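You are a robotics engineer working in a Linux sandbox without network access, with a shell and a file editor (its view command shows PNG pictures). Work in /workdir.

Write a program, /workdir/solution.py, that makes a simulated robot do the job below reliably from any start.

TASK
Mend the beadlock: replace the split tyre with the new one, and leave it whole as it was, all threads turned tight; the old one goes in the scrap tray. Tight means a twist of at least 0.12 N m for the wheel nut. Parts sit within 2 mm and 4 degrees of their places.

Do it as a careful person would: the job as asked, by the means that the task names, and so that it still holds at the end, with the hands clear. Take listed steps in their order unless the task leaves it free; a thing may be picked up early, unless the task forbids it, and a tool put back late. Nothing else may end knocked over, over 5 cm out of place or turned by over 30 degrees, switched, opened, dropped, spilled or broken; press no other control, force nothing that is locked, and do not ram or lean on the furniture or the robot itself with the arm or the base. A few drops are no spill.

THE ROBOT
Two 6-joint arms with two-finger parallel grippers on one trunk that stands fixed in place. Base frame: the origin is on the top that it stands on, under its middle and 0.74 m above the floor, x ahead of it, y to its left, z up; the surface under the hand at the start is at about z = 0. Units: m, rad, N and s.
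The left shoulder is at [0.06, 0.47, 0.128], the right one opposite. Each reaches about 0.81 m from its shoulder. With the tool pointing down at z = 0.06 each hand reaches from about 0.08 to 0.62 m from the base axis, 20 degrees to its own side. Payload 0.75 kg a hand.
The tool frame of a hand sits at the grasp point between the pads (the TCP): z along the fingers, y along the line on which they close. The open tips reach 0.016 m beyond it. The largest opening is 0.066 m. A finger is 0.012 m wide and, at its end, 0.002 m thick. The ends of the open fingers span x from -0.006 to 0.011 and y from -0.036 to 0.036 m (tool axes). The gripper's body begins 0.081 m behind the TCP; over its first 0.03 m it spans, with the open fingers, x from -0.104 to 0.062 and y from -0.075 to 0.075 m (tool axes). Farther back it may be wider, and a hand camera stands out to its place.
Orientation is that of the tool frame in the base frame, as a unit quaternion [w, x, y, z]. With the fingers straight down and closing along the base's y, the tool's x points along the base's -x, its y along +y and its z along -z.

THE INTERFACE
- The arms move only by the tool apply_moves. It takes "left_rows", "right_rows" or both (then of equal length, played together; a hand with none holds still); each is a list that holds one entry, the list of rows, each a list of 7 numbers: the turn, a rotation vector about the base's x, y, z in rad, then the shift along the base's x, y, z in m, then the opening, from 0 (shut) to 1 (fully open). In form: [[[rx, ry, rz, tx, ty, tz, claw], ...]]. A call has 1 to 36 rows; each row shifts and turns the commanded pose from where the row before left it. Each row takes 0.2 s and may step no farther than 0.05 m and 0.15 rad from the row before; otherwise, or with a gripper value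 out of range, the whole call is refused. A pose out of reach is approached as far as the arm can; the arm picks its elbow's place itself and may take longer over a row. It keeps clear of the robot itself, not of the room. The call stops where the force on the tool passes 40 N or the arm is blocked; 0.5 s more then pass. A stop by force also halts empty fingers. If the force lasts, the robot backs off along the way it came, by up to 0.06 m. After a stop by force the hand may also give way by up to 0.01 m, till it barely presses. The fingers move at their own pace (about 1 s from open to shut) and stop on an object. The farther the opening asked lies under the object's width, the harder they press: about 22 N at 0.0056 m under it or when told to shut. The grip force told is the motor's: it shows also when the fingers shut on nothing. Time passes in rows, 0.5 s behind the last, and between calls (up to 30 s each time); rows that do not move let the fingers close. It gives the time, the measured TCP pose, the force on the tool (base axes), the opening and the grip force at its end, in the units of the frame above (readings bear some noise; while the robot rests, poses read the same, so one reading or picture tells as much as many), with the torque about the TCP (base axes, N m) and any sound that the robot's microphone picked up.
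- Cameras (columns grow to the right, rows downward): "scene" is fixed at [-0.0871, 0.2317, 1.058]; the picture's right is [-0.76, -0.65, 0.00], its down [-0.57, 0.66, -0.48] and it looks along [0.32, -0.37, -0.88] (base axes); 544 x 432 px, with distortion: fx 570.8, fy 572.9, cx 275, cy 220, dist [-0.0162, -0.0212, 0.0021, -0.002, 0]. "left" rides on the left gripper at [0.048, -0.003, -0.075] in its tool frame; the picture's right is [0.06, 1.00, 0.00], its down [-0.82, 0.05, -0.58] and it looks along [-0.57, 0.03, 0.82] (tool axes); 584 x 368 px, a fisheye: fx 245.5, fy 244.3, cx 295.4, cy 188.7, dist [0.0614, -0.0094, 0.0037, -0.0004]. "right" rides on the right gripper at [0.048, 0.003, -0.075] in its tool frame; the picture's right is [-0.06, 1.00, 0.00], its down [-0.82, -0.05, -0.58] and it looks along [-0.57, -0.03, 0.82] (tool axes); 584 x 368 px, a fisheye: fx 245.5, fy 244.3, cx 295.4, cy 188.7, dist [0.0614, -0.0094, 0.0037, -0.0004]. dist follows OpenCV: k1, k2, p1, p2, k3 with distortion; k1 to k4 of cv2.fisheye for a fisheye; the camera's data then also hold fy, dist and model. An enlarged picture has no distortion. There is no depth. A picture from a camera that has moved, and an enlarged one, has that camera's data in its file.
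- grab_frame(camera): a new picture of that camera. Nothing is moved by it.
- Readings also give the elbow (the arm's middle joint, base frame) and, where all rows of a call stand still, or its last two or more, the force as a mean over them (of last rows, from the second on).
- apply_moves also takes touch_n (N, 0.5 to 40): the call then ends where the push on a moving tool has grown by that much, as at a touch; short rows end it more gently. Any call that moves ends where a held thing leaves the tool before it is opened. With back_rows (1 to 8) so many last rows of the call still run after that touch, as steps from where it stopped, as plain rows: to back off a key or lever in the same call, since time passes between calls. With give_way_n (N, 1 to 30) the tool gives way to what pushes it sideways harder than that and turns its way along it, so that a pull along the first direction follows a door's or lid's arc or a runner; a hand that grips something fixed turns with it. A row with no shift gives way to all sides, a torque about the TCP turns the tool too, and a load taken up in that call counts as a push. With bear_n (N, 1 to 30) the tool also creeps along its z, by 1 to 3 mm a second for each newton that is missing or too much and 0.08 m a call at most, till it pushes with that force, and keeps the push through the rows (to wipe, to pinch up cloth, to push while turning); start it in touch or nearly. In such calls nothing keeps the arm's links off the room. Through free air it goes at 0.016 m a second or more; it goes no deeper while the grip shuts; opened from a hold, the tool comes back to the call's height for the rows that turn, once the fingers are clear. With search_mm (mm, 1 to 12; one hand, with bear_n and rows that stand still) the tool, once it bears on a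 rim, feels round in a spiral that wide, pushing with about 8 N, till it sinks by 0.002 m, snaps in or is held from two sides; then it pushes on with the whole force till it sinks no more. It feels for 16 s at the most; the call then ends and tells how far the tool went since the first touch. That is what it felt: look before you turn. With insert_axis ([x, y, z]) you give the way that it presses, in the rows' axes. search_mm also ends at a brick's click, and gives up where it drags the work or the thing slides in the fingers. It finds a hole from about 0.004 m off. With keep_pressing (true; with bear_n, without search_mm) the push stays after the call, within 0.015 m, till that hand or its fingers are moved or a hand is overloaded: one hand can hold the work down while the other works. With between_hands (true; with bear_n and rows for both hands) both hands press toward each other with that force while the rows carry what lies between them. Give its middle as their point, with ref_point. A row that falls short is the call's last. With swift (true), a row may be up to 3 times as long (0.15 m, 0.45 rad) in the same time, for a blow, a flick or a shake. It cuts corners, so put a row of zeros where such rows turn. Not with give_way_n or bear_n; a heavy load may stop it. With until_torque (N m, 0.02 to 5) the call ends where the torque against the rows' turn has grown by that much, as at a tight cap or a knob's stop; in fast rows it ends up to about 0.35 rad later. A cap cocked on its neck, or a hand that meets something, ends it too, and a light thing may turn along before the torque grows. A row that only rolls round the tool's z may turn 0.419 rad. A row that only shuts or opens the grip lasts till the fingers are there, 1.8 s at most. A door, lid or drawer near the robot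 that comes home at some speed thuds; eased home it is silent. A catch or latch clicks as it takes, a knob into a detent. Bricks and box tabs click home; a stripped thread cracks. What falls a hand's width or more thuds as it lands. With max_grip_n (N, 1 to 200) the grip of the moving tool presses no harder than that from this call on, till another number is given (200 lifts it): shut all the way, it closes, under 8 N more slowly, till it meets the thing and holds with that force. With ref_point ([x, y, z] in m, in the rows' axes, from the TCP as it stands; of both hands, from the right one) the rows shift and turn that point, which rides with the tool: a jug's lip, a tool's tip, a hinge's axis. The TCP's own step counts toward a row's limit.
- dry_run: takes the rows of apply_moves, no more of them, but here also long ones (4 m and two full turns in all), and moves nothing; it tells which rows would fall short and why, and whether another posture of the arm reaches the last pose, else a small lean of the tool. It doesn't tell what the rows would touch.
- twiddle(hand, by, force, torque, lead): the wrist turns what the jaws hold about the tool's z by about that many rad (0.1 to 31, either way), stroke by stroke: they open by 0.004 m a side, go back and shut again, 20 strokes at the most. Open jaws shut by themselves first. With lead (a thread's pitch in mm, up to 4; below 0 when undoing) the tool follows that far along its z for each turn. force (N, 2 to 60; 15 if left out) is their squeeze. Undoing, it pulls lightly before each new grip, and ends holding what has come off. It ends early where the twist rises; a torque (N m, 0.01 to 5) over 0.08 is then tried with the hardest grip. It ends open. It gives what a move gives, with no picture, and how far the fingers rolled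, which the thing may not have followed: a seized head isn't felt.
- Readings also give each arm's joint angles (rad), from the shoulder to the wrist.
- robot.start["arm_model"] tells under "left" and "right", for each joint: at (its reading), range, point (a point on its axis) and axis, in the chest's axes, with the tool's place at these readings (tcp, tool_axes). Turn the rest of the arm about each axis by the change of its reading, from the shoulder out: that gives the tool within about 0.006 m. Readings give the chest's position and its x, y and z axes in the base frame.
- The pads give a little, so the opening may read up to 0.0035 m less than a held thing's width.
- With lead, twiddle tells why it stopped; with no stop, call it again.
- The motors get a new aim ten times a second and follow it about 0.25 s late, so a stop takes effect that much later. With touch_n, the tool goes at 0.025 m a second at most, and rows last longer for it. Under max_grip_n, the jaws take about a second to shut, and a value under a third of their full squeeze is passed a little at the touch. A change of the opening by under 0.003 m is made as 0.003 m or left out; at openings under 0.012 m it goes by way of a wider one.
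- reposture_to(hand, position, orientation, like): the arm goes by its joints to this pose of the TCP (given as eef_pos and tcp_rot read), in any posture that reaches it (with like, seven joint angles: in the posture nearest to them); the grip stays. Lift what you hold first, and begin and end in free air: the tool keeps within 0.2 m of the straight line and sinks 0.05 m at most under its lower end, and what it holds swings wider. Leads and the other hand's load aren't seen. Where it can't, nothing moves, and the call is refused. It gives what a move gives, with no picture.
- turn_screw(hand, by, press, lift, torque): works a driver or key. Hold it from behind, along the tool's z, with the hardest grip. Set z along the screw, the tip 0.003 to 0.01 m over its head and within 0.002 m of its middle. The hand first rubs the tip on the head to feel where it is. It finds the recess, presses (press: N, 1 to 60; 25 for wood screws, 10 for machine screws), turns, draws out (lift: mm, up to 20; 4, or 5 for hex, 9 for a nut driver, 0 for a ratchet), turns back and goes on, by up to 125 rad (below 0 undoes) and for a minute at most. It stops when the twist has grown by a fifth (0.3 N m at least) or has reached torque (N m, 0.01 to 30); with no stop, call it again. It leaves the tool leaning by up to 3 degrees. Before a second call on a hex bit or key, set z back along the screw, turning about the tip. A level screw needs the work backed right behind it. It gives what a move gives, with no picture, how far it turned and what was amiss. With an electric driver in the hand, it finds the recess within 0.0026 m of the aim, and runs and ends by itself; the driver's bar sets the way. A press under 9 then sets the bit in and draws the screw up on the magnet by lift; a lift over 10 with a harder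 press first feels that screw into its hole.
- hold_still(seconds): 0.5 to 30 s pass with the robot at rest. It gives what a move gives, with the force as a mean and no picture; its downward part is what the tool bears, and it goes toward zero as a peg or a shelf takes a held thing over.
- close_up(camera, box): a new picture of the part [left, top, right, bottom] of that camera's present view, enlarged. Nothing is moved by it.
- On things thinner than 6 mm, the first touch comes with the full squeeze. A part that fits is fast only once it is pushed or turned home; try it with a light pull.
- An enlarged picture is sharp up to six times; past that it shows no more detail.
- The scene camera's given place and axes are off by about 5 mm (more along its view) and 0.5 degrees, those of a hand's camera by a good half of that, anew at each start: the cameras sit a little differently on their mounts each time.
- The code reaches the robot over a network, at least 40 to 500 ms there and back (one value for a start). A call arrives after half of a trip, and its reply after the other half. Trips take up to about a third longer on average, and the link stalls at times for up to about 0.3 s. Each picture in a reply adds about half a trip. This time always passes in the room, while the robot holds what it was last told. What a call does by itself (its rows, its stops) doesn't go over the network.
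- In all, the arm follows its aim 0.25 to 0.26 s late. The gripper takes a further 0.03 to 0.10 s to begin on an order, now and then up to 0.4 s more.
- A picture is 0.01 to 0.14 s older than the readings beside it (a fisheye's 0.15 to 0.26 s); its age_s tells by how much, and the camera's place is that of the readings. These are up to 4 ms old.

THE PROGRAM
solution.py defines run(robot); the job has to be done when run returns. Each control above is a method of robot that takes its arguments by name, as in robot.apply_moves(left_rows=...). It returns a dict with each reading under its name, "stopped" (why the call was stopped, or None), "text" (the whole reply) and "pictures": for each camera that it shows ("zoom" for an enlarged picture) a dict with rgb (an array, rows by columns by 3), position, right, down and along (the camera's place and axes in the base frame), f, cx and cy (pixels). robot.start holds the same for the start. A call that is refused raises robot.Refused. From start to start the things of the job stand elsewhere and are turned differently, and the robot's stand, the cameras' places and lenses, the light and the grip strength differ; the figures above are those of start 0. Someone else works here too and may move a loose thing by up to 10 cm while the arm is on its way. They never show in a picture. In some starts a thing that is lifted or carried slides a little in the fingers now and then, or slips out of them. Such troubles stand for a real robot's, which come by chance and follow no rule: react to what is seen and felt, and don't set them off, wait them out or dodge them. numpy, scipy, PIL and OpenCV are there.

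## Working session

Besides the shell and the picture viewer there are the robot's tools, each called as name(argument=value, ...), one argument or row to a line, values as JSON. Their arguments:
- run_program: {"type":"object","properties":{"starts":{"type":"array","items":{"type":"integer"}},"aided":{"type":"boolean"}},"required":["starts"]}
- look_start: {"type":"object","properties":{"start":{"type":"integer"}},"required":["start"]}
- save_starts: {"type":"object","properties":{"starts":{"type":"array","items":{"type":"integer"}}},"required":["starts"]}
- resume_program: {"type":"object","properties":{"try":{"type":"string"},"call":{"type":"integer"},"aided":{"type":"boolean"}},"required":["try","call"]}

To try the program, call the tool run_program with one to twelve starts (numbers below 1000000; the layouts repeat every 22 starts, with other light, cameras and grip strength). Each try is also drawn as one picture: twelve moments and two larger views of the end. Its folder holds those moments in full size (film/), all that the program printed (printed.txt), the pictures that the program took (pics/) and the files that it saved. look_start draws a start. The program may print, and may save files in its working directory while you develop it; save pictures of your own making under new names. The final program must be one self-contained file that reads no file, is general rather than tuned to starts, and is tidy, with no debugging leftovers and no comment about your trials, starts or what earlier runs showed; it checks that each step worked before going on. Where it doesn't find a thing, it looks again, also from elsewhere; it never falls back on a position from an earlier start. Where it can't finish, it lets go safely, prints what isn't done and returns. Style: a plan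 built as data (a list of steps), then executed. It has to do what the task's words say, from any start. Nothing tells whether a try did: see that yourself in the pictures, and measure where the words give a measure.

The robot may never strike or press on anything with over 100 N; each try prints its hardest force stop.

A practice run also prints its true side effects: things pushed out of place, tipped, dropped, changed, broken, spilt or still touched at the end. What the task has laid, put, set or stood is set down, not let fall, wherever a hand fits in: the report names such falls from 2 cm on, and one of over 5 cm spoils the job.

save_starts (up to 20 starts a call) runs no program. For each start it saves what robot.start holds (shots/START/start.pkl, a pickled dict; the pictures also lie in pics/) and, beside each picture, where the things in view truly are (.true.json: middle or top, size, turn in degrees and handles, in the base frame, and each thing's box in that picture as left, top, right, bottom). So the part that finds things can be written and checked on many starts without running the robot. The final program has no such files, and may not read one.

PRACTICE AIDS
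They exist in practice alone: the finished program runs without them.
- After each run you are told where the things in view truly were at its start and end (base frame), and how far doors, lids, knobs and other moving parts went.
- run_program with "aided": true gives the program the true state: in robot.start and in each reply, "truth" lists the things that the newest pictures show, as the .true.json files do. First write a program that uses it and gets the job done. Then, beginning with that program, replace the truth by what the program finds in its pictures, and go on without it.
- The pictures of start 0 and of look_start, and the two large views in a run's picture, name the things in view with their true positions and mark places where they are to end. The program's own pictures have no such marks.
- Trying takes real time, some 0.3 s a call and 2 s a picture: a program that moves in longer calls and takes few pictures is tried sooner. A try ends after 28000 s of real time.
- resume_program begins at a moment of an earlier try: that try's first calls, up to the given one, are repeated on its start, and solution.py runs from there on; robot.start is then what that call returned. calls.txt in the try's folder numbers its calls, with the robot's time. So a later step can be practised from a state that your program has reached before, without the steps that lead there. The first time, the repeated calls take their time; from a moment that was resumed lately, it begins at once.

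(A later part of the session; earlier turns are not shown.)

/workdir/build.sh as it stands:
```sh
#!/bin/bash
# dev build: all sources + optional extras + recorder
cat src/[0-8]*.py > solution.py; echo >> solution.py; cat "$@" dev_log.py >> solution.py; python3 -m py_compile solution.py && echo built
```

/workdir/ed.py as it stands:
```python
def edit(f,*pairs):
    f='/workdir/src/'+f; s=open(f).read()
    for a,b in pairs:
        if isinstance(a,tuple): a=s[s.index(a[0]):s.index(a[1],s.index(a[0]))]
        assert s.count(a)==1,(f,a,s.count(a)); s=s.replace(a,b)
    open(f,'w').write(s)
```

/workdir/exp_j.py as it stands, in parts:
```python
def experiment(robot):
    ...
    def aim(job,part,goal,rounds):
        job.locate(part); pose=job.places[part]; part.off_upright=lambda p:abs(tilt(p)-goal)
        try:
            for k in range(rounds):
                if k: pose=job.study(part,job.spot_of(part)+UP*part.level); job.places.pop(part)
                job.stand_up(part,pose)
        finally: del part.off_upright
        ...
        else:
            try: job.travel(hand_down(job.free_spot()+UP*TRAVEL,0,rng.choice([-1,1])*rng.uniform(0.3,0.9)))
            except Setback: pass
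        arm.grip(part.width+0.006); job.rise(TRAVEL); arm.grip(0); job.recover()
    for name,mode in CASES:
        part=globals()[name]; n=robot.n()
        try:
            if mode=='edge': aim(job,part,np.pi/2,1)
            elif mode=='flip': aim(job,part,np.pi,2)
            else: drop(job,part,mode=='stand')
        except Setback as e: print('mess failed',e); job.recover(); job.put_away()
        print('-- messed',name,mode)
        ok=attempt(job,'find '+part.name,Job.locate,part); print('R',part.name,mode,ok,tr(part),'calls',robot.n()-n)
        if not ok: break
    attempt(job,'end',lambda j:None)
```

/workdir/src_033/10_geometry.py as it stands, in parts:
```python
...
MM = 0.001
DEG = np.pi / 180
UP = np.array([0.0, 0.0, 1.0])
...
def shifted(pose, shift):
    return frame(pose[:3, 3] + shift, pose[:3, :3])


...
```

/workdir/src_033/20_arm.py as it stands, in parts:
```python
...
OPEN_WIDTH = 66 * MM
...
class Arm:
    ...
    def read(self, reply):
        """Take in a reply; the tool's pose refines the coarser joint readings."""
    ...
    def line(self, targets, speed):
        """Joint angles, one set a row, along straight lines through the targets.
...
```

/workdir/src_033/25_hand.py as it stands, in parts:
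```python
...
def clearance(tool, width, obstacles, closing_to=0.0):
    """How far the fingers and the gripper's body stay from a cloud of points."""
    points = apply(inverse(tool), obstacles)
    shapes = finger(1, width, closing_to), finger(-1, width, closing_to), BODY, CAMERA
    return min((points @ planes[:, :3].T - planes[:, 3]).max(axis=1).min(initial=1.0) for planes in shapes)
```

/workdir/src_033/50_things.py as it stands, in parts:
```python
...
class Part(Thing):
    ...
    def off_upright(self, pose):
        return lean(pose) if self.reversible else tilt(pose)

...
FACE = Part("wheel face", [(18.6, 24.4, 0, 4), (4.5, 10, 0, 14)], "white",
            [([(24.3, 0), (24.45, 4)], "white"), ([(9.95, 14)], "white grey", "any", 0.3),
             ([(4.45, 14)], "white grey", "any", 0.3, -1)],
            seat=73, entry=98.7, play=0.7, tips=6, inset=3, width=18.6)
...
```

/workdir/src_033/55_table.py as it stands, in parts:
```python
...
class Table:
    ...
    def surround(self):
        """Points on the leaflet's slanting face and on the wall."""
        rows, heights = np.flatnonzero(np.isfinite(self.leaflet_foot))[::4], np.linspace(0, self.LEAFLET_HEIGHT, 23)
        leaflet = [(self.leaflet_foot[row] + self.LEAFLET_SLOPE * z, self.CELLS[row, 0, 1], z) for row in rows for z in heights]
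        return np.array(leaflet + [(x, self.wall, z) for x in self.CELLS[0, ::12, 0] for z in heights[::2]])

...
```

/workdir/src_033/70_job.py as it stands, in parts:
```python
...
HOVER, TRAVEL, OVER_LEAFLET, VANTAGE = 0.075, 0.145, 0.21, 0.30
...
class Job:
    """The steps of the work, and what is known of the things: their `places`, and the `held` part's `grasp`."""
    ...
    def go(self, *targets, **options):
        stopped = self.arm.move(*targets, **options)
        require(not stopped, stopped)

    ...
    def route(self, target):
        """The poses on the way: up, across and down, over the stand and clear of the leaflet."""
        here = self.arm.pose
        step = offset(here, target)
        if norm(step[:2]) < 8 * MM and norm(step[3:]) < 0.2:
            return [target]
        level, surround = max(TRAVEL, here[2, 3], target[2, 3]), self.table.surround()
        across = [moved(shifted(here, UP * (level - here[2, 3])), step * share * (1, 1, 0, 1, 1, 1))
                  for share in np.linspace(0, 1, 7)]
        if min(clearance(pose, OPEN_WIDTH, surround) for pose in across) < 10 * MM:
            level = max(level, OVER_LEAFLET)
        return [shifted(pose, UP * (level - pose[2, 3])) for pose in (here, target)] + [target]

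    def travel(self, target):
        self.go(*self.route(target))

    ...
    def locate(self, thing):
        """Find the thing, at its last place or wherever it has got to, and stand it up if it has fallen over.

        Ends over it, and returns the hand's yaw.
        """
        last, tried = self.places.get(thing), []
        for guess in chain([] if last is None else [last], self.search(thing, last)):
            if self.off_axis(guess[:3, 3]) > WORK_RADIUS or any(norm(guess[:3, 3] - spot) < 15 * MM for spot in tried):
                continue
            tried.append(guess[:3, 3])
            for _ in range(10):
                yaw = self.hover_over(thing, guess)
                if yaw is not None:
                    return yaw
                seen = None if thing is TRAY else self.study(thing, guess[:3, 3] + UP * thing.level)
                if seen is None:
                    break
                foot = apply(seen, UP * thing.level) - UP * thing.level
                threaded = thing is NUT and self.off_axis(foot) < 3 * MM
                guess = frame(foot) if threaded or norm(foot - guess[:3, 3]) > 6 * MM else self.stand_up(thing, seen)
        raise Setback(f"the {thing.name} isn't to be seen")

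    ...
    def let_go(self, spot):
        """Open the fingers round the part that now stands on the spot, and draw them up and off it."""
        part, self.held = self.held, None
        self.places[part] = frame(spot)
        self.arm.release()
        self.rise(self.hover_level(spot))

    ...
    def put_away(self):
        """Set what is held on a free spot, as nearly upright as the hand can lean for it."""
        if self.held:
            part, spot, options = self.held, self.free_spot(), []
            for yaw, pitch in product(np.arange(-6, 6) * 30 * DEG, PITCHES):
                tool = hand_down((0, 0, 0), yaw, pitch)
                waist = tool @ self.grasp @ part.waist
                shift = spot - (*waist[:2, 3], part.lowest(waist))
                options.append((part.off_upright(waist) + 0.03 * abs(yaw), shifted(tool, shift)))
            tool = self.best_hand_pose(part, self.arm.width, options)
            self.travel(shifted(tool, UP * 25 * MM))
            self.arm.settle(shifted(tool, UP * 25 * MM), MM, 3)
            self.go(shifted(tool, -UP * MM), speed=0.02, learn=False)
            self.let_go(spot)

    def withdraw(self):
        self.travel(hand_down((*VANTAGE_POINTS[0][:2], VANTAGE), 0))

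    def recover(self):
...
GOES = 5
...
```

resume_program(
  try="027_start21",
  call=188,
  aided=true,
)

```text
start 21: the program ran to its end; ended at 5945 s after 2379 calls; force stops 1, the hardest at 46 N; side effects: none; picture: runs/034_start21/film.png
truly, at the start (base frame, m): new tyre middle [0.248, -0.364, 0.013], turned 105.0 degrees; bead ring middle [0.247, -0.25, 0.069], turned -90.0 degrees; spoked wheel face middle [0.247, -0.25, 0.08], turned -90.0 degrees; wheel nut middle [0.247, -0.25, 0.094], turned -90.0 degrees; split tyre middle [0.247, -0.25, 0.052], turned -90.0 degrees; scrap tray top [0.133, -0.101, 0.004], turned -72.0 degrees; wiring chart middle [0.506, 0.38, 0.133], turned -90.0 degrees; wheel leaflet middle [0.495, -0.307, 0.133], turned -88.0 degrees; white plug middle [0.239, 0.329, 0.005], turned -90.0 degrees; blue plug middle [0.239, 0.271, 0.006], turned -90.0 degrees; blue plug middle [0.239, 0.219, 0.006], turned -90.0 degrees; scrap tray middle [0.133, -0.101, 0.015], turned -72.0 degrees; blue lead middle [0.142, 0.245, 0.003]; red plug middle [0.239, 0.161, 0.006], turned -90.0 degrees
truly, at the end (base frame, m): new tyre middle [0.248, -0.364, 0.013], turned 105.0 degrees; bead ring middle [0.043, -0.208, 0.004], turned -90.0 degrees; spoked wheel face middle [0.339, -0.529, 0.007], turned 137.0 degrees; wheel nut middle [0.284, -0.118, 0.008], turned -79.0 degrees; split tyre middle [0.134, -0.1, 0.017], turned -105.0 degrees; scrap tray top [0.133, -0.101, 0.004], turned -72.0 degrees; wiring chart middle [0.506, 0.38, 0.133], turned -90.0 degrees; wheel leaflet middle [0.524, -0.298, 0.133], turned -81.0 degrees; white plug middle [0.239, 0.329, 0.005], turned -90.0 degrees; blue plug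 middle [0.239, 0.271, 0.006], turned -90.0 degrees; blue plug middle [0.239, 0.219, 0.006], turned -90.0 degrees; blue lead middle [0.142, 0.245, 0.003]; red plug middle [0.239, 0.161, 0.006], turned -90.0 degrees
. -203.    2.] -> None true [265. -11.   7.] t180
 S 2276 study wheel face at [ 253. -252.    2.] -> None true [265. -11.   7.] t180
 S 2296 study wheel face at [ 222. -279.    2.] -> None true [265. -11.   7.] t180
 S 2316 study wheel face at [ 216. -258.    2.] -> None true [265. -11.   7.] t180
 S 2334 study wheel face at [257.   1.   2.] -> [273. -13.   7.] t178 low 0.0 true [265. -11.   7.] t180
 S 2355 study wheel face at [273. -13.  12.] -> [273. -12.   7.] t179 low -0.0 true [265. -11.   7.] t180
 S 2356 hand [274. -20.  17.] yaw -80 lean 39 camera up q [0.95 0.43 1.89 1.06 0.56 1.47] low 3.3 room 9.8
 S shut 47.6 of 47.8
 S 2376 hand [ 327. -505.   31.] yaw -60 lean 45 camera down q [ 0.42 -0.01  2.6  -1.14  0.89  2.37] low 13.5 room 21.0 left 94
 S 2407 study wheel face at [ 330. -510.    2.] -> [ 345. -535.    7.] t178 low -0.2 true [ 340. -533.    7.] t180
 S 2425 study wheel face at [ 345. -534.   12.] -> [ 345. -534.    7.] t178 low -0.2 true [ 340. -533.    7.] t180
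 S 2426 hand [ 342. -527.   18.] yaw 109 lean 37 camera up q [ 0.23  0.07  2.46 -0.94  0.84 -0.97] low 2.9 room 11.9
 S shut 47.5 of 47.8
 S 2447 hand [ 328. -506.   33.] yaw -60 lean 45 camera down q [ 0.41 -0.01  2.6  -1.14  0.89  2.36] low 15.2 room 23.4 left 100
 S 2478 study wheel face at [ 330. -510.    2.] -> [ 350. -530.    7.] t179 low -0.5 true [ 345. -528.    7.] t180
 S 2496 study wheel face at [ 350. -530.   12.] -> [ 350. -529.    7.] t178 low -0.4 true [ 345. -528.    7.] t180
 S 2497 hand [ 357. -531.   17.] yaw -15 lean 38 camera up q [-0.22  0.49  1.77  0.04  1.57  0.01] low 3.6 room 26.3
 S shut 47.5 of 47.8
 S 2512 hand [ 328. -506.   33.] yaw -60 lean 45 camera down q [ 0.41 -0.01  2.6  -1.14  0.89  2.36] low 15.5 room 23.6 left 95
 S 2541 study wheel face at [ 330. -510.    2.] -> [ 344. -530.    7.] t179 low -0.5 true [ 339. -529.    7.] t180
 S 2562 study wheel face at [ 344. -531.   12.] -> [ 344. -530.    7.] t179 low 0.3 true [ 339. -529.    7.] t180
 S 2563 hand [ 352. -530.   17.] yaw 4 lean 40 camera up q [-0.11  0.49  1.78 -0.12  1.58 -0.16] low 1.8 room 18.2
   !! call 2565 stopped: stopped in row 35 (right hand): the force on the tool passed its limit at 46 N (the readings are from after the stop); the commanded po
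find wheel face: stopped in row 35 (right hand): the force on the tool passed its limit at 46 N (the readings are from after the stop); the commanded pose is no
R wheel face flip False true [ 339. -529.    7.] t180 calls 2379
cpu 480 s
```

```bash
cd /workdir; grep -E "^ S|^--|^R|!!|^find|mess" runs/034_start21/out.txt | cut -c1-170 | head -130
```

```text
 S 193 hand [276. -35.  19.] yaw 135 lean 40 camera up q [ 1.34  0.83  1.13 -0.56  1.61 -0.94] low 5.8 room 16.7 
 S 213 hand [270. -57.  34.] yaw 90 lean 45 camera down q [ 0.91  0.29  2.13  1.46  0.47 -1.95] low 16.5 room 16.5 left 85
 S 240 study wheel face at [270. -40.   2.] -> [290. -75.   7.] t180 low -0.0 true [283. -74.   7.] t180
 S 241 hand [288. -72.  21.] yaw 126 lean 5 camera up q [ 1.08  0.52  1.54 -0.07  1.15 -1.1 ] low 4.6 room 15.0 
 S shut 47.5 of 47.8
 S 260 hand [274. -40.  21.] yaw -0 lean 5 camera up q [1.08 0.58 1.42 0.1  1.2  1.02] low 5.1 room 22.3 left 180
-- messed FACE flip
 S 291 study wheel face at [270. -40.   2.] -> [272. -38.   8.] t178 low 0.7 None
 S 315 study wheel face at [272. -38.  13.] -> [272. -38.   7.] t178 low -0.3 None
 S 316 hand [266. -33.  17.] yaw 143 lean 36 camera up q [ 1.36  0.75  1.27 -0.56  1.46 -0.99] low 3.4 room 11.5 
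 S shut 47.8 of 47.8
 S 333 hand [270. -44.  33.] yaw 90 lean 45 camera down q [ 0.93  0.31  2.08  1.44  0.46 -1.91] low 15.3 room 10.7 left 100
 S 364 study wheel face at [270. -40.   2.] -> [272. -14.   8.] t177 low 0.3 true [264. -13.   7.] t180
 S 385 study wheel face at [272. -14.  13.] -> [272. -14.   7.] t178 low 0.1 true [264. -13.   7.] t180
 S 386 hand [274. -21.  18.] yaw -73 lean 38 camera up q [0.92 0.46 1.82 0.95 0.69 1.48] low 4.0 room 13.0 
 S shut 47.8 of 47.8
 S 406 hand [270. -45.  32.] yaw 90 lean 45 camera down q [ 0.93  0.31  2.09  1.45  0.46 -1.92] low 14.6 room 10.5 left 95
 S 437 study wheel face at [270. -40.   2.] -> [270. -15.   7.] t178 low -0.3 true [262. -15.   7.] t180
 S 461 study wheel face at [270. -15.  12.] -> [270. -16.   7.] t178 low -0.0 true [262. -15.   7.] t180
 S 462 hand [272. -23.  18.] yaw -79 lean 38 camera up q [0.95 0.42 1.89 1.   0.57 1.52] low 3.6 room 11.3 
 S shut 47.6 of 47.8
 S 484 hand [270. -46.  32.] yaw 90 lean 45 camera down q [ 0.93  0.31  2.09  1.45  0.46 -1.93] low 13.9 room 9.4 left 95
 S 515 study wheel face at [270. -40.   2.] -> [271. -11.   7.] t177 low 0.0 true [263. -11.   7.] t180
 S 533 study wheel face at [271. -11.  12.] -> [271. -12.   7.] t178 low -0.1 true [263. -11.   7.] t180
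 S 534 hand [274. -19.  18.] yaw -68 lean 38 camera up q [0.92 0.48 1.77 0.92 0.75 1.43] low 3.9 room 12.8 
 S shut 47.8 of 47.8
 S 557 hand [270. -45.  33.] yaw 90 lean 45 camera down q [ 0.93  0.31  2.09  1.44  0.46 -1.92] low 15.3 room 11.1 left 95
 S 588 study wheel face at [270. -40.   2.] -> [271. -11.   8.] t177 low 0.1 true [263. -10.   7.] t180
 S 606 study wheel face at [271. -11.  13.] -> [271. -11.   8.] t178 low 0.6 true [263. -10.   7.] t180
 S 607 hand [273. -19.  18.] yaw -75 lean 38 camera up q [0.94 0.45 1.84 0.98 0.64 1.47] low 4.3 room 11.1 
 S shut 47.5 of 47.8
 S 626 hand [270. -46.  32.] yaw 90 lean 45 camera down q [ 0.93  0.31  2.09  1.45  0.46 -1.93] low 14.5 room 9.8 left 95
 S 653 study wheel face at [272.  -7.   2.] -> [271.  -8.   7.] t179 low 0.2 true [262.  -6.   7.] t180
 S 671 study wheel face at [271.  -8.  12.] -> [271.  -8.   7.] t178 low 0.1 true [262.  -6.   7.] t180
 S 672 hand [274. -14.  18.] yaw -64 lean 33 camera up q [0.94 0.5  1.7  0.76 0.8  1.53] low 3.6 room 12.0 
 S shut 47.5 of 47.8
 S 691 hand [ 328. -507.   33.] yaw -60 lean 45 camera down q [ 0.4  -0.01  2.6  -1.15  0.89  2.36] low 15.3 room 24.2 left 100
 S 721 study wheel face at [ 330. -510.    2.] -> [ 347. -537.    7.] t179 low -0.3 true [ 342. -535.    7.] t180
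 S 739 study wheel face at [ 347. -537.   12.] -> [ 347. -536.    7.] t178 low -0.2 true [ 342. -535.    7.] t180
 S 740 hand [ 355. -538.   17.] yaw -14 lean 38 camera up q [-0.23  0.48  1.78  0.02  1.56 -0.01] low 3.6 room 24.8 
 S shut 47.5 of 47.8
 S 754 hand [ 328. -507.   33.] yaw -60 lean 45 camera down q [ 0.41 -0.02  2.6  -1.14  0.89  2.36] low 15.7 room 24.0 left 95
 S 784 study wheel face at [ 330. -510.    2.] -> [ 349. -545.    7.] t180 low -0.4 true [ 344. -543.    7.] t180
 S 802 study wheel face at [ 349. -545.   12.] -> [ 349. -545.    7.] t178 low -0.8 true [ 344. -543.    7.] t180
 S 803 hand [ 347. -537.   17.] yaw 102 lean 37 camera up q [ 0.19  0.11  2.4  -0.89  0.88 -0.92] low 3.0 room 15.0 
 S shut 47.7 of 47.8
 S 825 hand [ 328. -507.   32.] yaw -60 lean 45 camera down q [ 0.41 -0.01  2.6  -1.15  0.89  2.36] low 14.7 room 23.1 left 100
 S 856 study wheel face at [ 330. -510.    2.] -> [ 348. -532.    7.] t179 low -0.6 true [ 343. -531.    7.] t180
 S 874 study wheel face at [ 348. -532.   12.] -> [ 348. -532.    7.] t180 low -0.2 true [ 343. -531.    7.] t180
 S 875 hand [ 355. -535.   17.] yaw -18 lean 40 camera up q [-0.24  0.51  1.75  0.06  1.59  0.03] low 3.5 room 13.5 
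 S shut 47.7 of 47.8
 S 894 hand [ 328. -507.   33.] yaw -60 lean 45 camera down q [ 0.41 -0.01  2.6  -1.15  0.89  2.36] low 14.9 room 23.6 left 95
 S 925 study wheel face at [ 330. -510.    2.] -> [ 349. -540.    7.] t179 low -0.0 true [ 344. -538.    7.] t180
 S 943 study wheel face at [ 349. -540.   12.] -> [ 349. -540.    7.] t178 low -0.7 true [ 344. -538.    7.] t180
 S 944 hand [ 356. -542.   17.] yaw -14 lean 38 camera up q [-0.24  0.49  1.77  0.02  1.57 -0.01] low 3.2 room 20.3 
 S shut 47.5 of 47.8
 S 964 hand [ 328. -507.   33.] yaw -60 lean 45 camera down q [ 0.41 -0.01  2.6  -1.14  0.89  2.36] low 14.9 room 23.3 left 95
 S 993 study wheel face at [ 353. -543.    2.] -> [ 350. -534.    7.] t179 low -0.4 true [ 346. -532.    7.] t180
 S 1011 study wheel face at [ 350. -534.   12.] -> [ 350. -534.    7.] t178 low -0.6 true [ 346. -532.    7.] t180
 S 1012 hand [ 347. -527.   17.] yaw 112 lean 37 camera up q [ 0.22  0.07  2.46 -0.97  0.82 -0.97] low 2.7 room 13.6 
 S shut 47.8 of 47.8
 S 1033 hand [270. -44.  33.] yaw 90 lean 45 camera down q [ 0.93  0.31  2.08  1.44  0.46 -1.91] low 15.3 room 10.8 left 100
 S 1062 study wheel face at [270. -40.   2.] -> [269.  -5.   8.] t178 low 0.3 true [261.  -4.   7.] t180
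 S 1080 study wheel face at [269.  -5.  13.] -> [269.  -5.   7.] t177 low -0.5 true [261.  -4.   7.] t180
 S 1081 hand [271. -13.  18.] yaw -73 lean 34 camera up q [0.98 0.46 1.78 0.79 0.65 1.63] low 2.1 room 15.2 
 S shut 47.7 of 47.8
 S 1103 hand [270. -44.  32.] yaw 90 lean 45 camera down q [ 0.93  0.32  2.08  1.44  0.46 -1.92] low 14.7 room 10.2 left 100
 S 1134 study wheel face at [270. -40.   2.] -> [272. -13.   7.] t178 low -0.0 true [264. -12.   7.] t180
 S 1155 study wheel face at [272. -13.  12.] -> [272. -13.   7.] t179 low -0.3 true [264. -12.   7.] t180
 S 1156 hand [273. -21.  17.] yaw -81 lean 39 camera up q [0.95 0.42 1.9  1.06 0.55 1.47] low 3.1 room 10.1 
 S shut 47.8 of 47.8
 S 1179 hand [270. -45.  33.] yaw 90 lean 45 camera down q [ 0.93  0.31  2.09  1.44  0.46 -1.92] low 15.3 room 11.1 left 95
 S 1210 study wheel face at [270. -40.   2.] -> [274. -15.   8.] t178 low 0.3 true [266. -14.   7.] t180
 S 1234 study wheel face at [274. -14.  13.] -> [274. -15.   7.] t178 low -0.1 true [266. -14.   7.] t180
 S 1235 hand [275. -22.  17.] yaw -82 lean 39 camera up q [0.94 0.43 1.89 1.03 0.57 1.54] low 3.4 room 10.9 
 S shut 47.7 of 47.8
 S 1254 hand [270. -44.  33.] yaw 90 lean 45 camera down q [ 0.93  0.31  2.08  1.44  0.46 -1.92] low 15.2 room 10.7 left 95
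 S 1285 study wheel face at [270. -40.   2.] -> [270.  -4.   8.] t178 low 0.2 true [261.  -3.   7.] t180
 S 1303 study wheel face at [270.  -4.  13.] -> [270.  -5.   8.] t178 low 0.4 true [261.  -3.   7.] t180
 S 1304 hand [271. -12.  19.] yaw -75 lean 33 camera up q [0.97 0.46 1.77 0.78 0.66 1.7 ] low 4.2 room 15.8 
 S shut 47.5 of 47.8
 S 1326 hand [270. -44.  33.] yaw 90 lean 45 camera down q [ 0.93  0.31  2.08  1.44  0.46 -1.92] low 14.9 room 10.4 left 100
 S 1347 study wheel face at [ 473. -450.    2.] -> None true [263.  -7.   7.] t180
 S 1379 study wheel face at [ 246. -202.    2.] -> None true [263.  -7.   7.] t180
 S 1403 study wheel face at [ 253. -252.    2.] -> None true [263.  -7.   7.] t180
 S 1428 study wheel face at [ 263. -199.    2.] -> None true [263.  -7.   7.] t180
 S 1448 study wheel face at [ 221. -280.    2.] -> None true [263.  -7.   7.] t180
 S 1468 study wheel face at [ 216. -257.    2.] -> None true [263.  -7.   7.] t180
 S 1479 study wheel face at [ 518. -434.    2.] -> None true [263.  -7.   7.] t180
 S 1502 study wheel face at [ 254. -251.   75.] -> None true [263.  -7.   7.] t180
find wheel face: the wheel face isn't to be seen
 S 1526 study wheel face at [273.  -8.   2.] -> [272.  -8.   7.] t178 low -0.1 true [263.  -7.   7.] t180
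 S 1544 study wheel face at [272.  -8.  12.] -> [272.  -8.   8.] t179 low 0.4 true [263.  -7.   7.] t180
 S 1545 hand [274. -15.  18.] yaw -69 lean 39 camera up q [0.92 0.48 1.78 0.96 0.73 1.4 ] low 3.8 room 9.0 
 S shut 47.5 of 47.8
 S 1563 hand [ 328. -506.   32.] yaw -60 lean 45 camera down q [ 0.41 -0.01  2.6  -1.15  0.89  2.36] low 14.7 room 23.0 left 95
 S 1594 study wheel face at [ 330. -510.    2.] -> [ 351. -531.    6.] t179 low -0.7 true [ 346. -529.    7.] t180
 S 1612 study wheel face at [ 351. -531.   11.] -> [ 351. -531.    7.] t179 low -0.4 true [ 346. -529.    7.] t180
 S 1613 hand [ 348. -524.   17.] yaw 116 lean 35 camera up q [ 0.21  0.04  2.49 -0.99  0.75 -1.03] low 3.0 room 15.2 
 S shut 47.6 of 47.8
 S 1629 hand [ 327. -506.   31.] yaw -60 lean 45 camera down q [ 0.41 -0.01  2.6  -1.15  0.89  2.37] low 13.2 room 21.3 left 100
 S 1660 study wheel face at [ 330. -510.    2.] -> [ 345. -530.    7.] t179 low -0.5 true [ 340. -528.    7.] t180
 S 1681 study wheel face at [ 345. -530.   12.] -> [ 345. -530.    7.] t178 low -0.4 true [ 340. -528.    7.] t180
 S 1682 hand [ 352. -531.   17.] yaw -11 lean 38 camera up q [-0.2   0.48  1.79 -0.    1.56 -0.02] low 3.1 room 34.2 
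 S shut 47.5 of 47.8
 S 1700 hand [ 328. -506.   33.] yaw -60 lean 45 camera down q [ 0.41 -0.01  2.6  -1.14  0.89  2.36] low 15.5 room 23.3 left 95
 S 1731 study wheel face at [ 330. -510.    2.] -> [ 348. -529.    7.] t179 low -0.5 true [ 343. -527.    7.] t180
 S 1752 study wheel face at [ 348. -529.   12.] -> [ 348. -529.    7.] t178 low -0.1 true [ 343. -527.    7.] t180
 S 1753 hand [ 356. -531.   18.] yaw -15 lean 38 camera up q [-0.22  0.48  1.78  0.04  1.56  0.  ] low 3.9 room 28.1 
 S shut 47.6 of 47.8
 S 1771 hand [ 328. -507.   33.] yaw -60 lean 45 camera down q [ 0.41 -0.01  2.6  -1.15  0.89  2.36] low 14.9 room 23.5 left 95
 S 1802 study wheel face at [ 330. -510.    2.] -> [ 347. -531.    7.] t179 low -0.4 true [ 342. -529.    7.] t180
 S 1820 study wheel face at [ 347. -531.   12.] -> [ 347. -531.    7.] t179 low -0.4 true [ 342. -529.    7.] t180
 S 1821 hand [ 355. -531.   17.] yaw -5 lean 39 camera up q [-0.17  0.5   1.77 -0.05  1.58 -0.08] low 3.1 room 37.0 
 S shut 47.7 of 47.8
 S 1838 hand [ 328. -507.   32.] yaw -60 lean 45 camera down q [ 0.41 -0.01  2.6  -1.15  0.89  2.36] low 14.7 room 23.1 left 95
 S 1864 study wheel face at [ 350. -545.    2.] -> [ 346. -536.    7.] t179 low -0.1 true [ 342. -535.    7.] t180
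 S 1882 study wheel face at [ 346. -536.   12.] -> [ 346. -536.    7.] t179 low -0.4 true [ 342. -535.    7.] t180
 S 1883 hand [ 343. -529.   17.] yaw 120 lean 39 camera up q [ 0.22  0.02  2.57 -1.16  0.73 -0.9 ] low 3.2 room 10.6 
 S shut 47.5 of 47.8
 S 1906 hand [270. -44.  32.] yaw 90 lean 45 camera down q [ 0.94  0.32  2.08  1.44  0.46 -1.92] low 14.3 room 9.8 left 95
 S 1938 study wheel face at [270. -40.   2.] -> [271. -11.   8.] t177 low 0.1 true [263. -10.   7.] t180
 S 1956 study wheel face at [271. -11.  13.] -> [271. -11.   7.] t178 low -0.0 true [263. -10.   7.] t180
 S 1957 hand [274. -18.  17.] yaw -68 lean 39 camera up q [0.91 0.48 1.8  0.97 0.72 1.35] low 2.8 room 10.3 
 S shut 47.7 of 47.8
 S 1979 hand [270. -45.  31.] yaw 90 lean 45 camera down q [ 0.93  0.32  2.09  1.45  0.46 -1.93] low 13.8 room 9.9 left 95
 S 2011 study wheel face at [270. -40.   2.] -> [271. -13.   8.] t178 low 0.3 true [263. -11.   7.] t180
 S 2032 study wheel face at [271. -12.  13.] -> [271. -13.   7.] t180 low -0.0 true [263. -11.   7.] t180
 S 2033 hand [264.  -8.  17.] yaw 148 lean 40 camera up q [ 1.39  0.83  1.15 -0.63  1.51 -1.05] low 2.5 room 11.3 
 S shut 47.5 of 47.8
```

View /workdir/runs/034_start21/film.png

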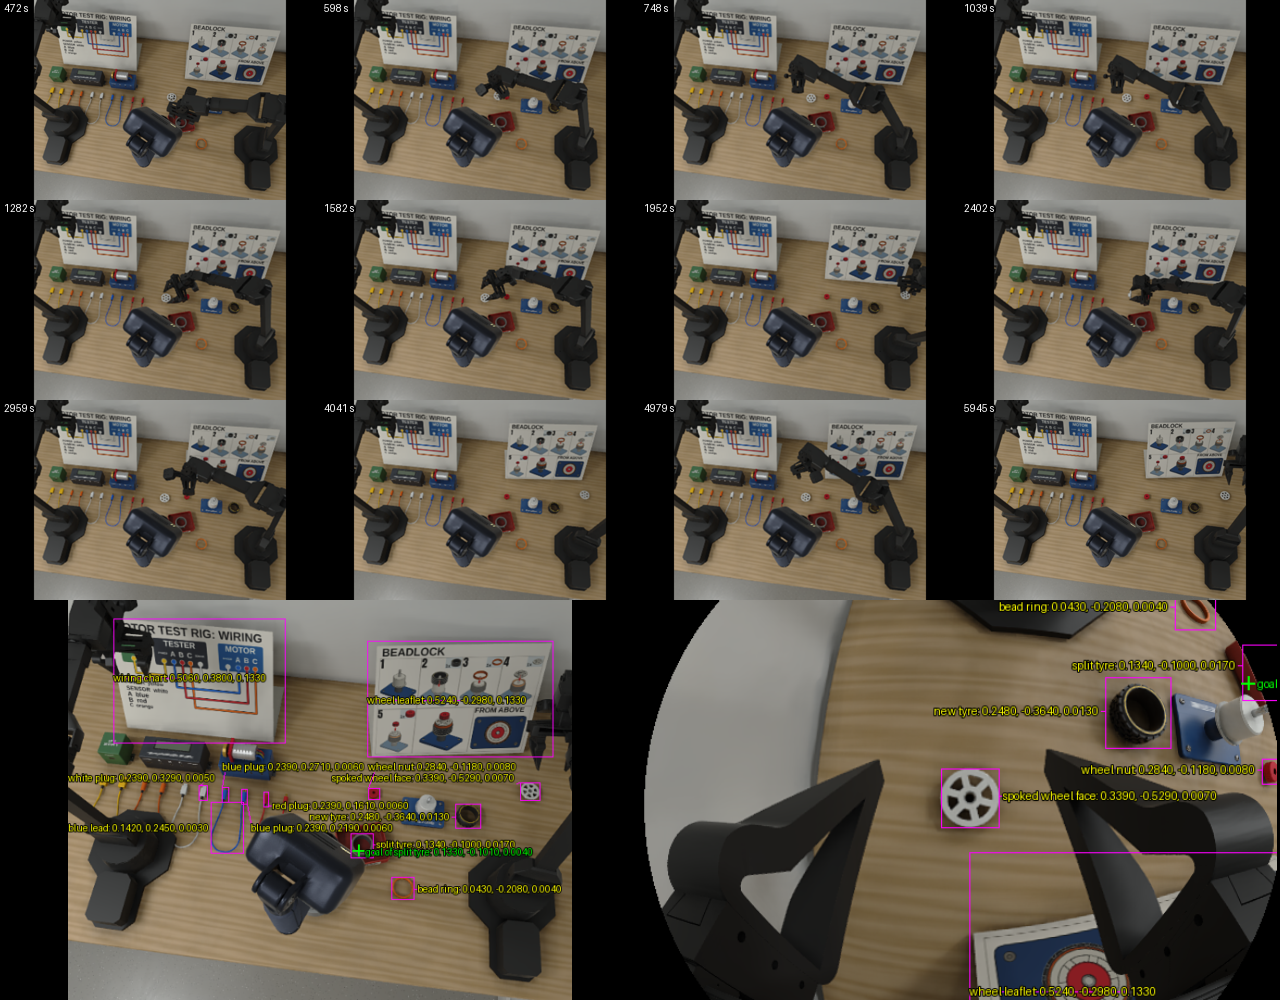

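```bash
cd /workdir; python3 - <<'E'
from ed import edit
edit('70_job.py',
(("        level, surround = max(TRAVEL","    def travel(self"),'''        surround = self.table.surround()
        for level in np.maximum((TRAVEL, OVER_LEAFLET, VANTAGE), max(here[2, 3], target[2, 3])):
            corners = [shifted(pose, UP * (level - pose[2, 3])) for pose in (here, target)]
            poses = [self.arm.chain.pose(q + self.arm.zero) for q in self.arm.line(corners, 0.25)]
            if all(clearance(pose, OPEN_WIDTH, surround) > 10 * MM for pose in poses if pose[2, 3] > level - MM):
                break
        return corners + [target]

'''),
("for _ in range(10):\n                yaw = self.hover_over","for _ in range(8):\n                yaw = self.hover_over"),
('''"""Set what is held on a free spot, as nearly upright as the hand can lean for it."""''',
 '''"""Set what is held on a free spot, as nearly upright as the hand can lean for it; on its edge, tip it over."""'''),
("""            self.go(shifted(tool, -UP * MM), speed=0.02, learn=False)
            self.let_go(spot)
""","""            self.go(shifted(tool, -UP * MM), speed=0.02, learn=False)
            pose = tool @ self.grasp
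            if part.off_upright(pose) > 70 * DEG:
                self.go(shifted(tool, -part.radius * (0.6 * pose[:3, 2] + 0.3 * UP)), speed=0.02, learn=False)
            self.let_go(spot)
"""))
E
sed -i 's/part.off_upright=lambda p:abs(tilt(p)-goal)/part.off_upright=lambda p:abs(tilt(p)-goal)*0.3/' exp_j.py; sed -i "s/elif mode=='flip': aim(job,part,np.pi,2)/elif mode=='flip': aim(job,part,np.pi,1 if part is FACE else 2)/" exp_j.py; cat exp_j.py | sed -n 7,13p
```

```text
    def aim(job,part,goal,rounds):
        job.locate(part); pose=job.places[part]; part.off_upright=lambda p:abs(tilt(p)-goal)*0.3
        try:
            for k in range(rounds):
                if k: pose=job.study(part,job.spot_of(part)+UP*part.level); job.places.pop(part)
                job.stand_up(part,pose)
        finally: del part.off_upright
```

```bash
cd /workdir; sed -i 's/abs(tilt(p)-goal)\*0.3/abs(tilt(p)-goal)/' exp_j.py; cat > tmp/seed.py <<'E'
SEED=2; GOES=1
CASES=[('FACE','edge'),('FACE','stand'),('NUT','stand'),('RING','drop'),('NEW_TYRE','stand'),('FACE','drop')]
E
./build.sh tmp/saved.py tmp/seed.py dev_fall.py exp_j.py
```

```text
built
```

resume_program(
  try="027_start21",
  call=188,
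  aided=true,
)

```text
start 21: the program ran to its end; ended at 938 s after 220 calls; force stops 0; side effects: none; picture: runs/035_start21/film.png
truly, at the start (base frame, m): new tyre middle [0.248, -0.364, 0.013], turned 105.0 degrees; bead ring middle [0.247, -0.25, 0.069], turned -90.0 degrees; spoked wheel face middle [0.247, -0.25, 0.08], turned -90.0 degrees; wheel nut middle [0.247, -0.25, 0.094], turned -90.0 degrees; split tyre middle [0.247, -0.25, 0.052], turned -90.0 degrees; scrap tray top [0.133, -0.101, 0.004], turned -72.0 degrees; wiring chart middle [0.506, 0.38, 0.133], turned -90.0 degrees; wheel leaflet middle [0.495, -0.307, 0.133], turned -88.0 degrees; white plug middle [0.239, 0.329, 0.005], turned -90.0 degrees; blue plug middle [0.239, 0.271, 0.006], turned -90.0 degrees; blue plug middle [0.239, 0.219, 0.006], turned -90.0 degrees; scrap tray middle [0.133, -0.101, 0.015], turned -72.0 degrees; blue lead middle [0.142, 0.245, 0.003]; red plug middle [0.239, 0.161, 0.006], turned -90.0 degrees
truly, at the end (base frame, m): new tyre middle [0.248, -0.364, 0.013], turned 105.0 degrees; bead ring middle [0.043, -0.208, 0.004], turned -90.0 degrees; spoked wheel face middle [0.262, -0.037, 0.007], turned 67.0 degrees; wheel nut middle [0.382, -0.194, 0.014], turned -9.0 degrees; split tyre middle [0.134, -0.1, 0.017], turned -105.0 degrees; scrap tray top [0.133, -0.101, 0.004], turned -72.0 degrees; wiring chart middle [0.506, 0.38, 0.133], turned -90.0 degrees; scrap tray middle [0.133, -0.101, 0.015], turned -72.0 degrees; wheel leaflet middle [0.495, -0.307, 0.133], turned -88.0 degrees; red plug middle [0.239, 0.109, 0.006], turned -90.0 degrees; white plug middle [0.239, 0.329, 0.005], turned -90.0 degrees; red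 plug middle [0.239, 0.161, 0.006], turned -90.0 degrees; red lead middle [0.142, 0.135, 0.003]; blue plug middle [0.239, 0.271, 0.006], turned -90.0 degrees; blue plug middle [0.239, 0.219, 0.006], turned -90.0 degrees; blue lead middle [0.142, 0.245, 0.003]
 S 193 hand [276. -35.  19.] yaw 135 lean 40 camera up q [ 1.34  0.83  1.13 -0.56  1.61 -0.94] low 5.7 room 16.7
 S 209 hand [270. -56.  34.] yaw 90 lean 45 camera down q [ 0.91  0.29  2.12  1.46  0.47 -1.95] low 16.0 room 16.3 left 86
-- messed FACE edge
 S 239 study wheel face at [270. -40.   2.] -> [266. -17.   7.] t1 low -0.2 true [258. -16.   7.] t0
R wheel face edge True true [258. -16.   7.] t0 calls 55
-- messed FACE stand
 S 292 study wheel face at [ 254. -251.   75.] -> [ 246. -322.   25.] t28 low 6.8 true [ 240. -321.   25.] t27
 S 316 study wheel face at [ 246. -324.   20.] -> [ 246. -322.   25.] t26 low 7.9 true [ 240. -321.   25.] t27
 S 317 hand [ 245. -324.   39.] yaw -86 lean 14 camera up q [ 0.49 -0.25  2.55  0.33  0.76  1.75] low 22.5 room 14.0
 S 333 hand [266. -34.  19.] yaw 120 lean 40 camera up q [ 1.32  0.94  0.92 -0.47  1.81 -0.79] low 5.4 room 28.4 left 0
R wheel face stand True true [262. -37.   7.] t0 calls 102
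-- messed NUT stand
 S 394 study wheel nut at [ 254. -251.   96.] -> None true [ 382. -194.   14.] t90
 S 406 study wheel nut at [ 387. -198.    9.] -> [ 388. -196.   13.] t87 low -1.1 true [ 382. -194.   14.] t90
find wheel nut: the hand has no room at the wheel nut
R wheel nut stand False true [ 382. -194.   14.] t90 calls 63
cpu 32 s
```

```bash
cd /workdir; ls runs | grep -E "^0(2[0-7]|3[13])" | wc -l; grep -H "left the tool" runs/*/out.txt | grep "!!" | cut -c1-120; grep -H -B3 "!! call.*left the tool" runs/02[0-7]*/out.txt runs/03[13]*/out.txt | cut -c1-190
```

```text
48
runs/023_start20/out.txt:   !! call 132 stopped: stopped in row 6 (right hand): the held thing left the tool; the comman
runs/024_start15/out.txt:   !! call 380 stopped: stopped in row 5 (right hand): the held thing left the tool; the comman
runs/025_start11/out.txt:   !! call 394 stopped: stopped in row 15 (right hand): the held thing left the tool; the comma
runs/023_start20/out.txt-== set the face aside call 122 t 298
runs/023_start20/out.txt-  125 wheel face n105 1.00 at [201. -249.5 73.2] d[-0.2 0.1 0.2] tilt 0.0 hand [2.4 -1.6 80.9] w36.4 | fix 0.91 rel [-0.2 0.1 73.2] | true [197. -250. 73.] y-89.0 t0
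runs/023_start20/out.txt-  130 wheel face n 79 0.98 at [201. -250. 73.3] d[0. -0.5 0.] tilt 0.1 hand [2.9 -0.6 22.1] w36.4 | fix 0.92 rel [-0.2 -0.5 73.3] | true [197. -250. 73.] y-90.0 t0
runs/023_start20/out.txt:   !! call 132 stopped: stopped in row 6 (right hand): the held thing left the tool; the commanded pose is now the measured one
--
runs/024_start15/out.txt-  377 wheel nut n 58 0.96 at [345.5 -196. 95.4] d[-0.6 -0. -4.] tilt 1.2 hand [7.1 0.3 27.3] w26.3 | fix 0.89 rel [-1.1 -0. 95.4] | true [347. -200. 95.] y-79.0 t0
runs/024_start15/out.txt-  379 wheel nut n 56 0.93 at [345.6 -196. 95.3] d[-0. -0. -0.3] tilt 0.5 hand [7.2 0.3 27.5] w26.3 | fix 0.88 rel [-1. 0. 95.3] | true [347. -200. 95.] y-80.0 t0
runs/024_start15/out.txt-R 8 [-1.1 -0.  95.4] [-1.   0.  95.3] tilt 0.5
runs/024_start15/out.txt:   !! call 380 stopped: stopped in row 5 (right hand): the held thing left the tool; the commanded pose is now the measured one
--
runs/025_start11/out.txt-  385 bead ring n141 0.99 at [331.5 -566.9 -1.2] d[-1.5 -7.9 -1.2] tilt 0.8 hand [-2.7 -9.5 72.7] w65.9 | true [333. -559. 0.] y-98.0 t0
runs/025_start11/out.txt-  390 bead ring n134 0.94 at [331.6 -566.7 -1.2] d[0.1 0.2 0.] tilt 0.7 hand [3.8 0.1 18.] w65.9 | true [333. -559. 0.] y-98.0 t0
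runs/025_start11/out.txt-  393 bead ring n126 0.98 at [332.3 -567.3 58.] d[0.6 0. 0.3] tilt 0.3 hand [3.8 0. 18.] w50.6 | true [333. -559. 59.] y-98.0 t0
runs/025_start11/out.txt:   !! call 394 stopped: stopped in row 15 (right hand): the held thing left the tool; the commanded pose is now the measured one
```

```bash
cd /workdir; python3 - <<'E'
s=open('exp_j.py').read()
s=s.replace("elif mode=='flip': aim(job,part,np.pi,1 if part is FACE else 2)","""elif mode=='flip' and part is FACE:
                def let_go(spot):
                    job.go(shifted(arm.pose,0.5*part.radius*(arm.pose@job.grasp)[:3,2]-UP*0.006),speed=0.02,learn=False); Job.let_go(job,spot)
                job.let_go=let_go
                try: aim(job,part,1.9,1)
                finally: del job.let_go
            elif mode=='flip': aim(job,part,1.9,1)""")
open('exp_j.py','w').write(s)
E
cat > tmp/seed.py <<'E'
SEED=5; GOES=1
CASES=[('FACE','flip'),('RING','drop'),('NEW_TYRE','stand'),('FACE','drop'),('RING','stand')]
E
./build.sh tmp/saved.py tmp/seed.py dev_fall.py exp_j.py
```

```text
built
```

resume_program(
  try="027_start21",
  call=188,
  aided=true,
)

```text
start 21: the program ran to its end; ended at 1997 s after 678 calls; force stops 0; side effects: none; picture: runs/036_start21/film.png
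truly, at the start (base frame, m): new tyre middle [0.248, -0.364, 0.013], turned 105.0 degrees; bead ring middle [0.247, -0.25, 0.069], turned -90.0 degrees; spoked wheel face middle [0.247, -0.25, 0.08], turned -90.0 degrees; wheel nut middle [0.247, -0.25, 0.094], turned -90.0 degrees; split tyre middle [0.247, -0.25, 0.052], turned -90.0 degrees; scrap tray top [0.133, -0.101, 0.004], turned -72.0 degrees; wiring chart middle [0.506, 0.38, 0.133], turned -90.0 degrees; wheel leaflet middle [0.495, -0.307, 0.133], turned -88.0 degrees; white plug middle [0.239, 0.329, 0.005], turned -90.0 degrees; blue plug middle [0.239, 0.271, 0.006], turned -90.0 degrees; blue plug middle [0.239, 0.219, 0.006], turned -90.0 degrees; scrap tray middle [0.133, -0.101, 0.015], turned -72.0 degrees; blue lead middle [0.142, 0.245, 0.003]; red plug middle [0.239, 0.161, 0.006], turned -90.0 degrees
truly, at the end (base frame, m): 
63. -27.   7.] t180
 S 477 study wheel face at [270. -28.  12.] -> [271. -29.   7.] t178 low 0.0 true [263. -27.   7.] t180
 S 478 hand [265. -23.  18.] yaw 136 lean 37 camera up q [ 1.35  0.83  1.12 -0.53  1.58 -0.94] low 3.7 room 12.4
 S shut 47.6 of 47.8
 S 501 hand [270. -45.  33.] yaw 90 lean 45 camera down q [ 0.93  0.31  2.09  1.44  0.46 -1.92] low 15.3 room 11.2 left 100
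 S 533 study wheel face at [270. -40.   2.] -> [269. -25.   8.] t177 low 0.0 true [261. -24.   7.] t180
 S 557 study wheel face at [269. -25.  13.] -> [269. -25.   7.] t178 low -0.3 true [261. -24.   7.] t180
 S 558 hand [272. -32.  18.] yaw -62 lean 34 camera up q [0.91 0.47 1.77 0.81 0.8  1.41] low 2.5 room 11.8
 S shut 47.7 of 47.8
 S 576 hand [270. -43.  32.] yaw 90 lean 45 camera down q [ 0.94  0.32  2.08  1.44  0.46 -1.92] low 14.8 room 10.3 left 100
 S 608 study wheel face at [270. -40.   2.] -> [278. -30.   8.] t179 low 0.4 true [270. -29.   7.] t180
 S 632 study wheel face at [278. -29.  13.] -> [279. -29.   7.] t177 low -0.3 true [270. -29.   7.] t180
 S 633 hand [273. -24.  18.] yaw 132 lean 38 camera up q [ 1.34  0.86  1.06 -0.53  1.63 -0.9 ] low 3.0 room 15.1
 S shut 47.7 of 47.8
 S 654 hand [270. -46.  34.] yaw 90 lean 45 camera down q [ 0.93  0.31  2.09  1.43  0.46 -1.91] low 16.6 room 11.6 left 100
 S 688 study wheel face at [271. -26.   2.] -> [270. -25.   7.] t178 low -0.2 true [262. -24.   7.] t180
 S 712 study wheel face at [270. -25.  12.] -> [270. -26.   7.] t177 low -0.2 true [262. -24.   7.] t180
 S 713 hand [273. -32.  18.] yaw -63 lean 37 camera up q [0.89 0.48 1.78 0.9  0.82 1.35] low 3.8 room 8.3
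 S shut 47.5 of 47.8
 S 735 hand [ 298. -393.   33.] yaw 60 lean 45 camera down q [-0.27 -0.13  2.74  1.3   0.81 -2.41] low 15.8 room 23.5 left 95
 S 767 study wheel face at [ 300. -390.    2.] -> [ 292. -421.    7.] t0 low -0.5 true [ 286. -419.    7.] t0
R wheel face drop True true [ 286. -419.    7.] t0 calls 436
-- messed RING stand
 S 812 study bead ring at [ 254. -251.   69.] -> [ 239. -252.   89.] t150 low 72.6 true [ 232. -251.   89.] t149
 S 836 study bead ring at [ 239. -252.   89.] -> [ 239. -252.   89.] t150 low 72.7 true [ 232. -251.   89.] t149
 S 837 hand [ 231. -252.   99.] yaw -180 lean 40 camera up q [ 1.38 -0.25  2.47 -0.84  1.01 -1.29] low 83.9 room 1.2
 S shut 50.5 of 51.0
 S 855 hand [  41. -200.   19.] yaw -0 lean 10 camera up q [ 1.51 -0.01  2.37  0.26  0.83  1.32] low 3.4 room 32.9 left 180
R bead ring stand True None calls 95
cpu 129 s
```

```bash
cd /workdir; grep -E "^ S|^--|^R|!!|^find|mess" runs/036_start21/out.txt | cut -c1-170 | head -40
```

```text
 S 193 hand [276. -35.  19.] yaw 135 lean 40 camera up q [ 1.34  0.83  1.13 -0.56  1.61 -0.94] low 5.7 room 16.7 
 S 208 hand [270. -55.  34.] yaw 90 lean 45 camera down q [ 0.92  0.29  2.12  1.45  0.47 -1.95] low 16.5 room 15.9 left 85
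-- messed FACE flip
 S 240 study wheel face at [270. -40.   2.] -> [281. -21.   7.] t1 low -0.5 true [274. -20.   7.] t0
R wheel face flip True true [274. -20.   7.] t0 calls 56
-- messed RING drop
 S 282 study bead ring at [  24. -201.    4.] -> [ -62. -197.    4.] t4 low -1.1 true [ -69. -198.    4.] t180
R bead ring drop True true [ -69. -198.    4.] t180 calls 42
-- messed NEW_TYRE stand
 S 331 study new tyre at [ 254. -251.   52.] -> [ 246. -251.   72.] t32 low 46.0 true [ 239. -250.   73.] t31
R new tyre stand True true [ 239. -250.   73.] t31 calls 49
-- messed FACE drop
 S 373 study wheel face at [257. -41.   2.] -> [297. -40.   8.] t178 low 0.3 true [289. -39.   7.] t180
 S 397 study wheel face at [297. -40.  13.] -> [297. -40.   7.] t180 low 0.3 true [289. -39.   7.] t180
 S 398 hand [292. -34.  17.] yaw 133 lean 40 camera up q [ 1.31  0.88  1.05 -0.56  1.65 -0.95] low 3.2 room 15.8 
 S shut 47.7 of 47.8
 S 421 hand [270. -46.  33.] yaw 90 lean 45 camera down q [ 0.93  0.31  2.09  1.44  0.46 -1.92] low 14.9 room 10.2 left 95
 S 453 study wheel face at [270. -40.   2.] -> [270. -28.   7.] t180 low 0.3 true [263. -27.   7.] t180
 S 477 study wheel face at [270. -28.  12.] -> [271. -29.   7.] t178 low 0.0 true [263. -27.   7.] t180
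 S 478 hand [265. -23.  18.] yaw 136 lean 37 camera up q [ 1.35  0.83  1.12 -0.53  1.58 -0.94] low 3.7 room 12.4 
 S shut 47.6 of 47.8
 S 501 hand [270. -45.  33.] yaw 90 lean 45 camera down q [ 0.93  0.31  2.09  1.44  0.46 -1.92] low 15.3 room 11.2 left 100
 S 533 study wheel face at [270. -40.   2.] -> [269. -25.   8.] t177 low 0.0 true [261. -24.   7.] t180
 S 557 study wheel face at [269. -25.  13.] -> [269. -25.   7.] t178 low -0.3 true [261. -24.   7.] t180
 S 558 hand [272. -32.  18.] yaw -62 lean 34 camera up q [0.91 0.47 1.77 0.81 0.8  1.41] low 2.5 room 11.8 
 S shut 47.7 of 47.8
 S 576 hand [270. -43.  32.] yaw 90 lean 45 camera down q [ 0.94  0.32  2.08  1.44  0.46 -1.92] low 14.8 room 10.3 left 100
 S 608 study wheel face at [270. -40.   2.] -> [278. -30.   8.] t179 low 0.4 true [270. -29.   7.] t180
 S 632 study wheel face at [278. -29.  13.] -> [279. -29.   7.] t177 low -0.3 true [270. -29.   7.] t180
 S 633 hand [273. -24.  18.] yaw 132 lean 38 camera up q [ 1.34  0.86  1.06 -0.53  1.63 -0.9 ] low 3.0 room 15.1 
 S shut 47.7 of 47.8
 S 654 hand [270. -46.  34.] yaw 90 lean 45 camera down q [ 0.93  0.31  2.09  1.43  0.46 -1.91] low 16.6 room 11.6 left 100
 S 688 study wheel face at [271. -26.   2.] -> [270. -25.   7.] t178 low -0.2 true [262. -24.   7.] t180
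 S 712 study wheel face at [270. -25.  12.] -> [270. -26.   7.] t177 low -0.2 true [262. -24.   7.] t180
 S 713 hand [273. -32.  18.] yaw -63 lean 37 camera up q [0.89 0.48 1.78 0.9  0.82 1.35] low 3.8 room 8.3 
 S shut 47.5 of 47.8
 S 735 hand [ 298. -393.   33.] yaw 60 lean 45 camera down q [-0.27 -0.13  2.74  1.3   0.81 -2.41] low 15.8 room 23.5 left 95
 S 767 study wheel face at [ 300. -390.    2.] -> [ 292. -421.    7.] t0 low -0.5 true [ 286. -419.    7.] t0
R wheel face drop True true [ 286. -419.    7.] t0 calls 436
-- messed RING stand
```

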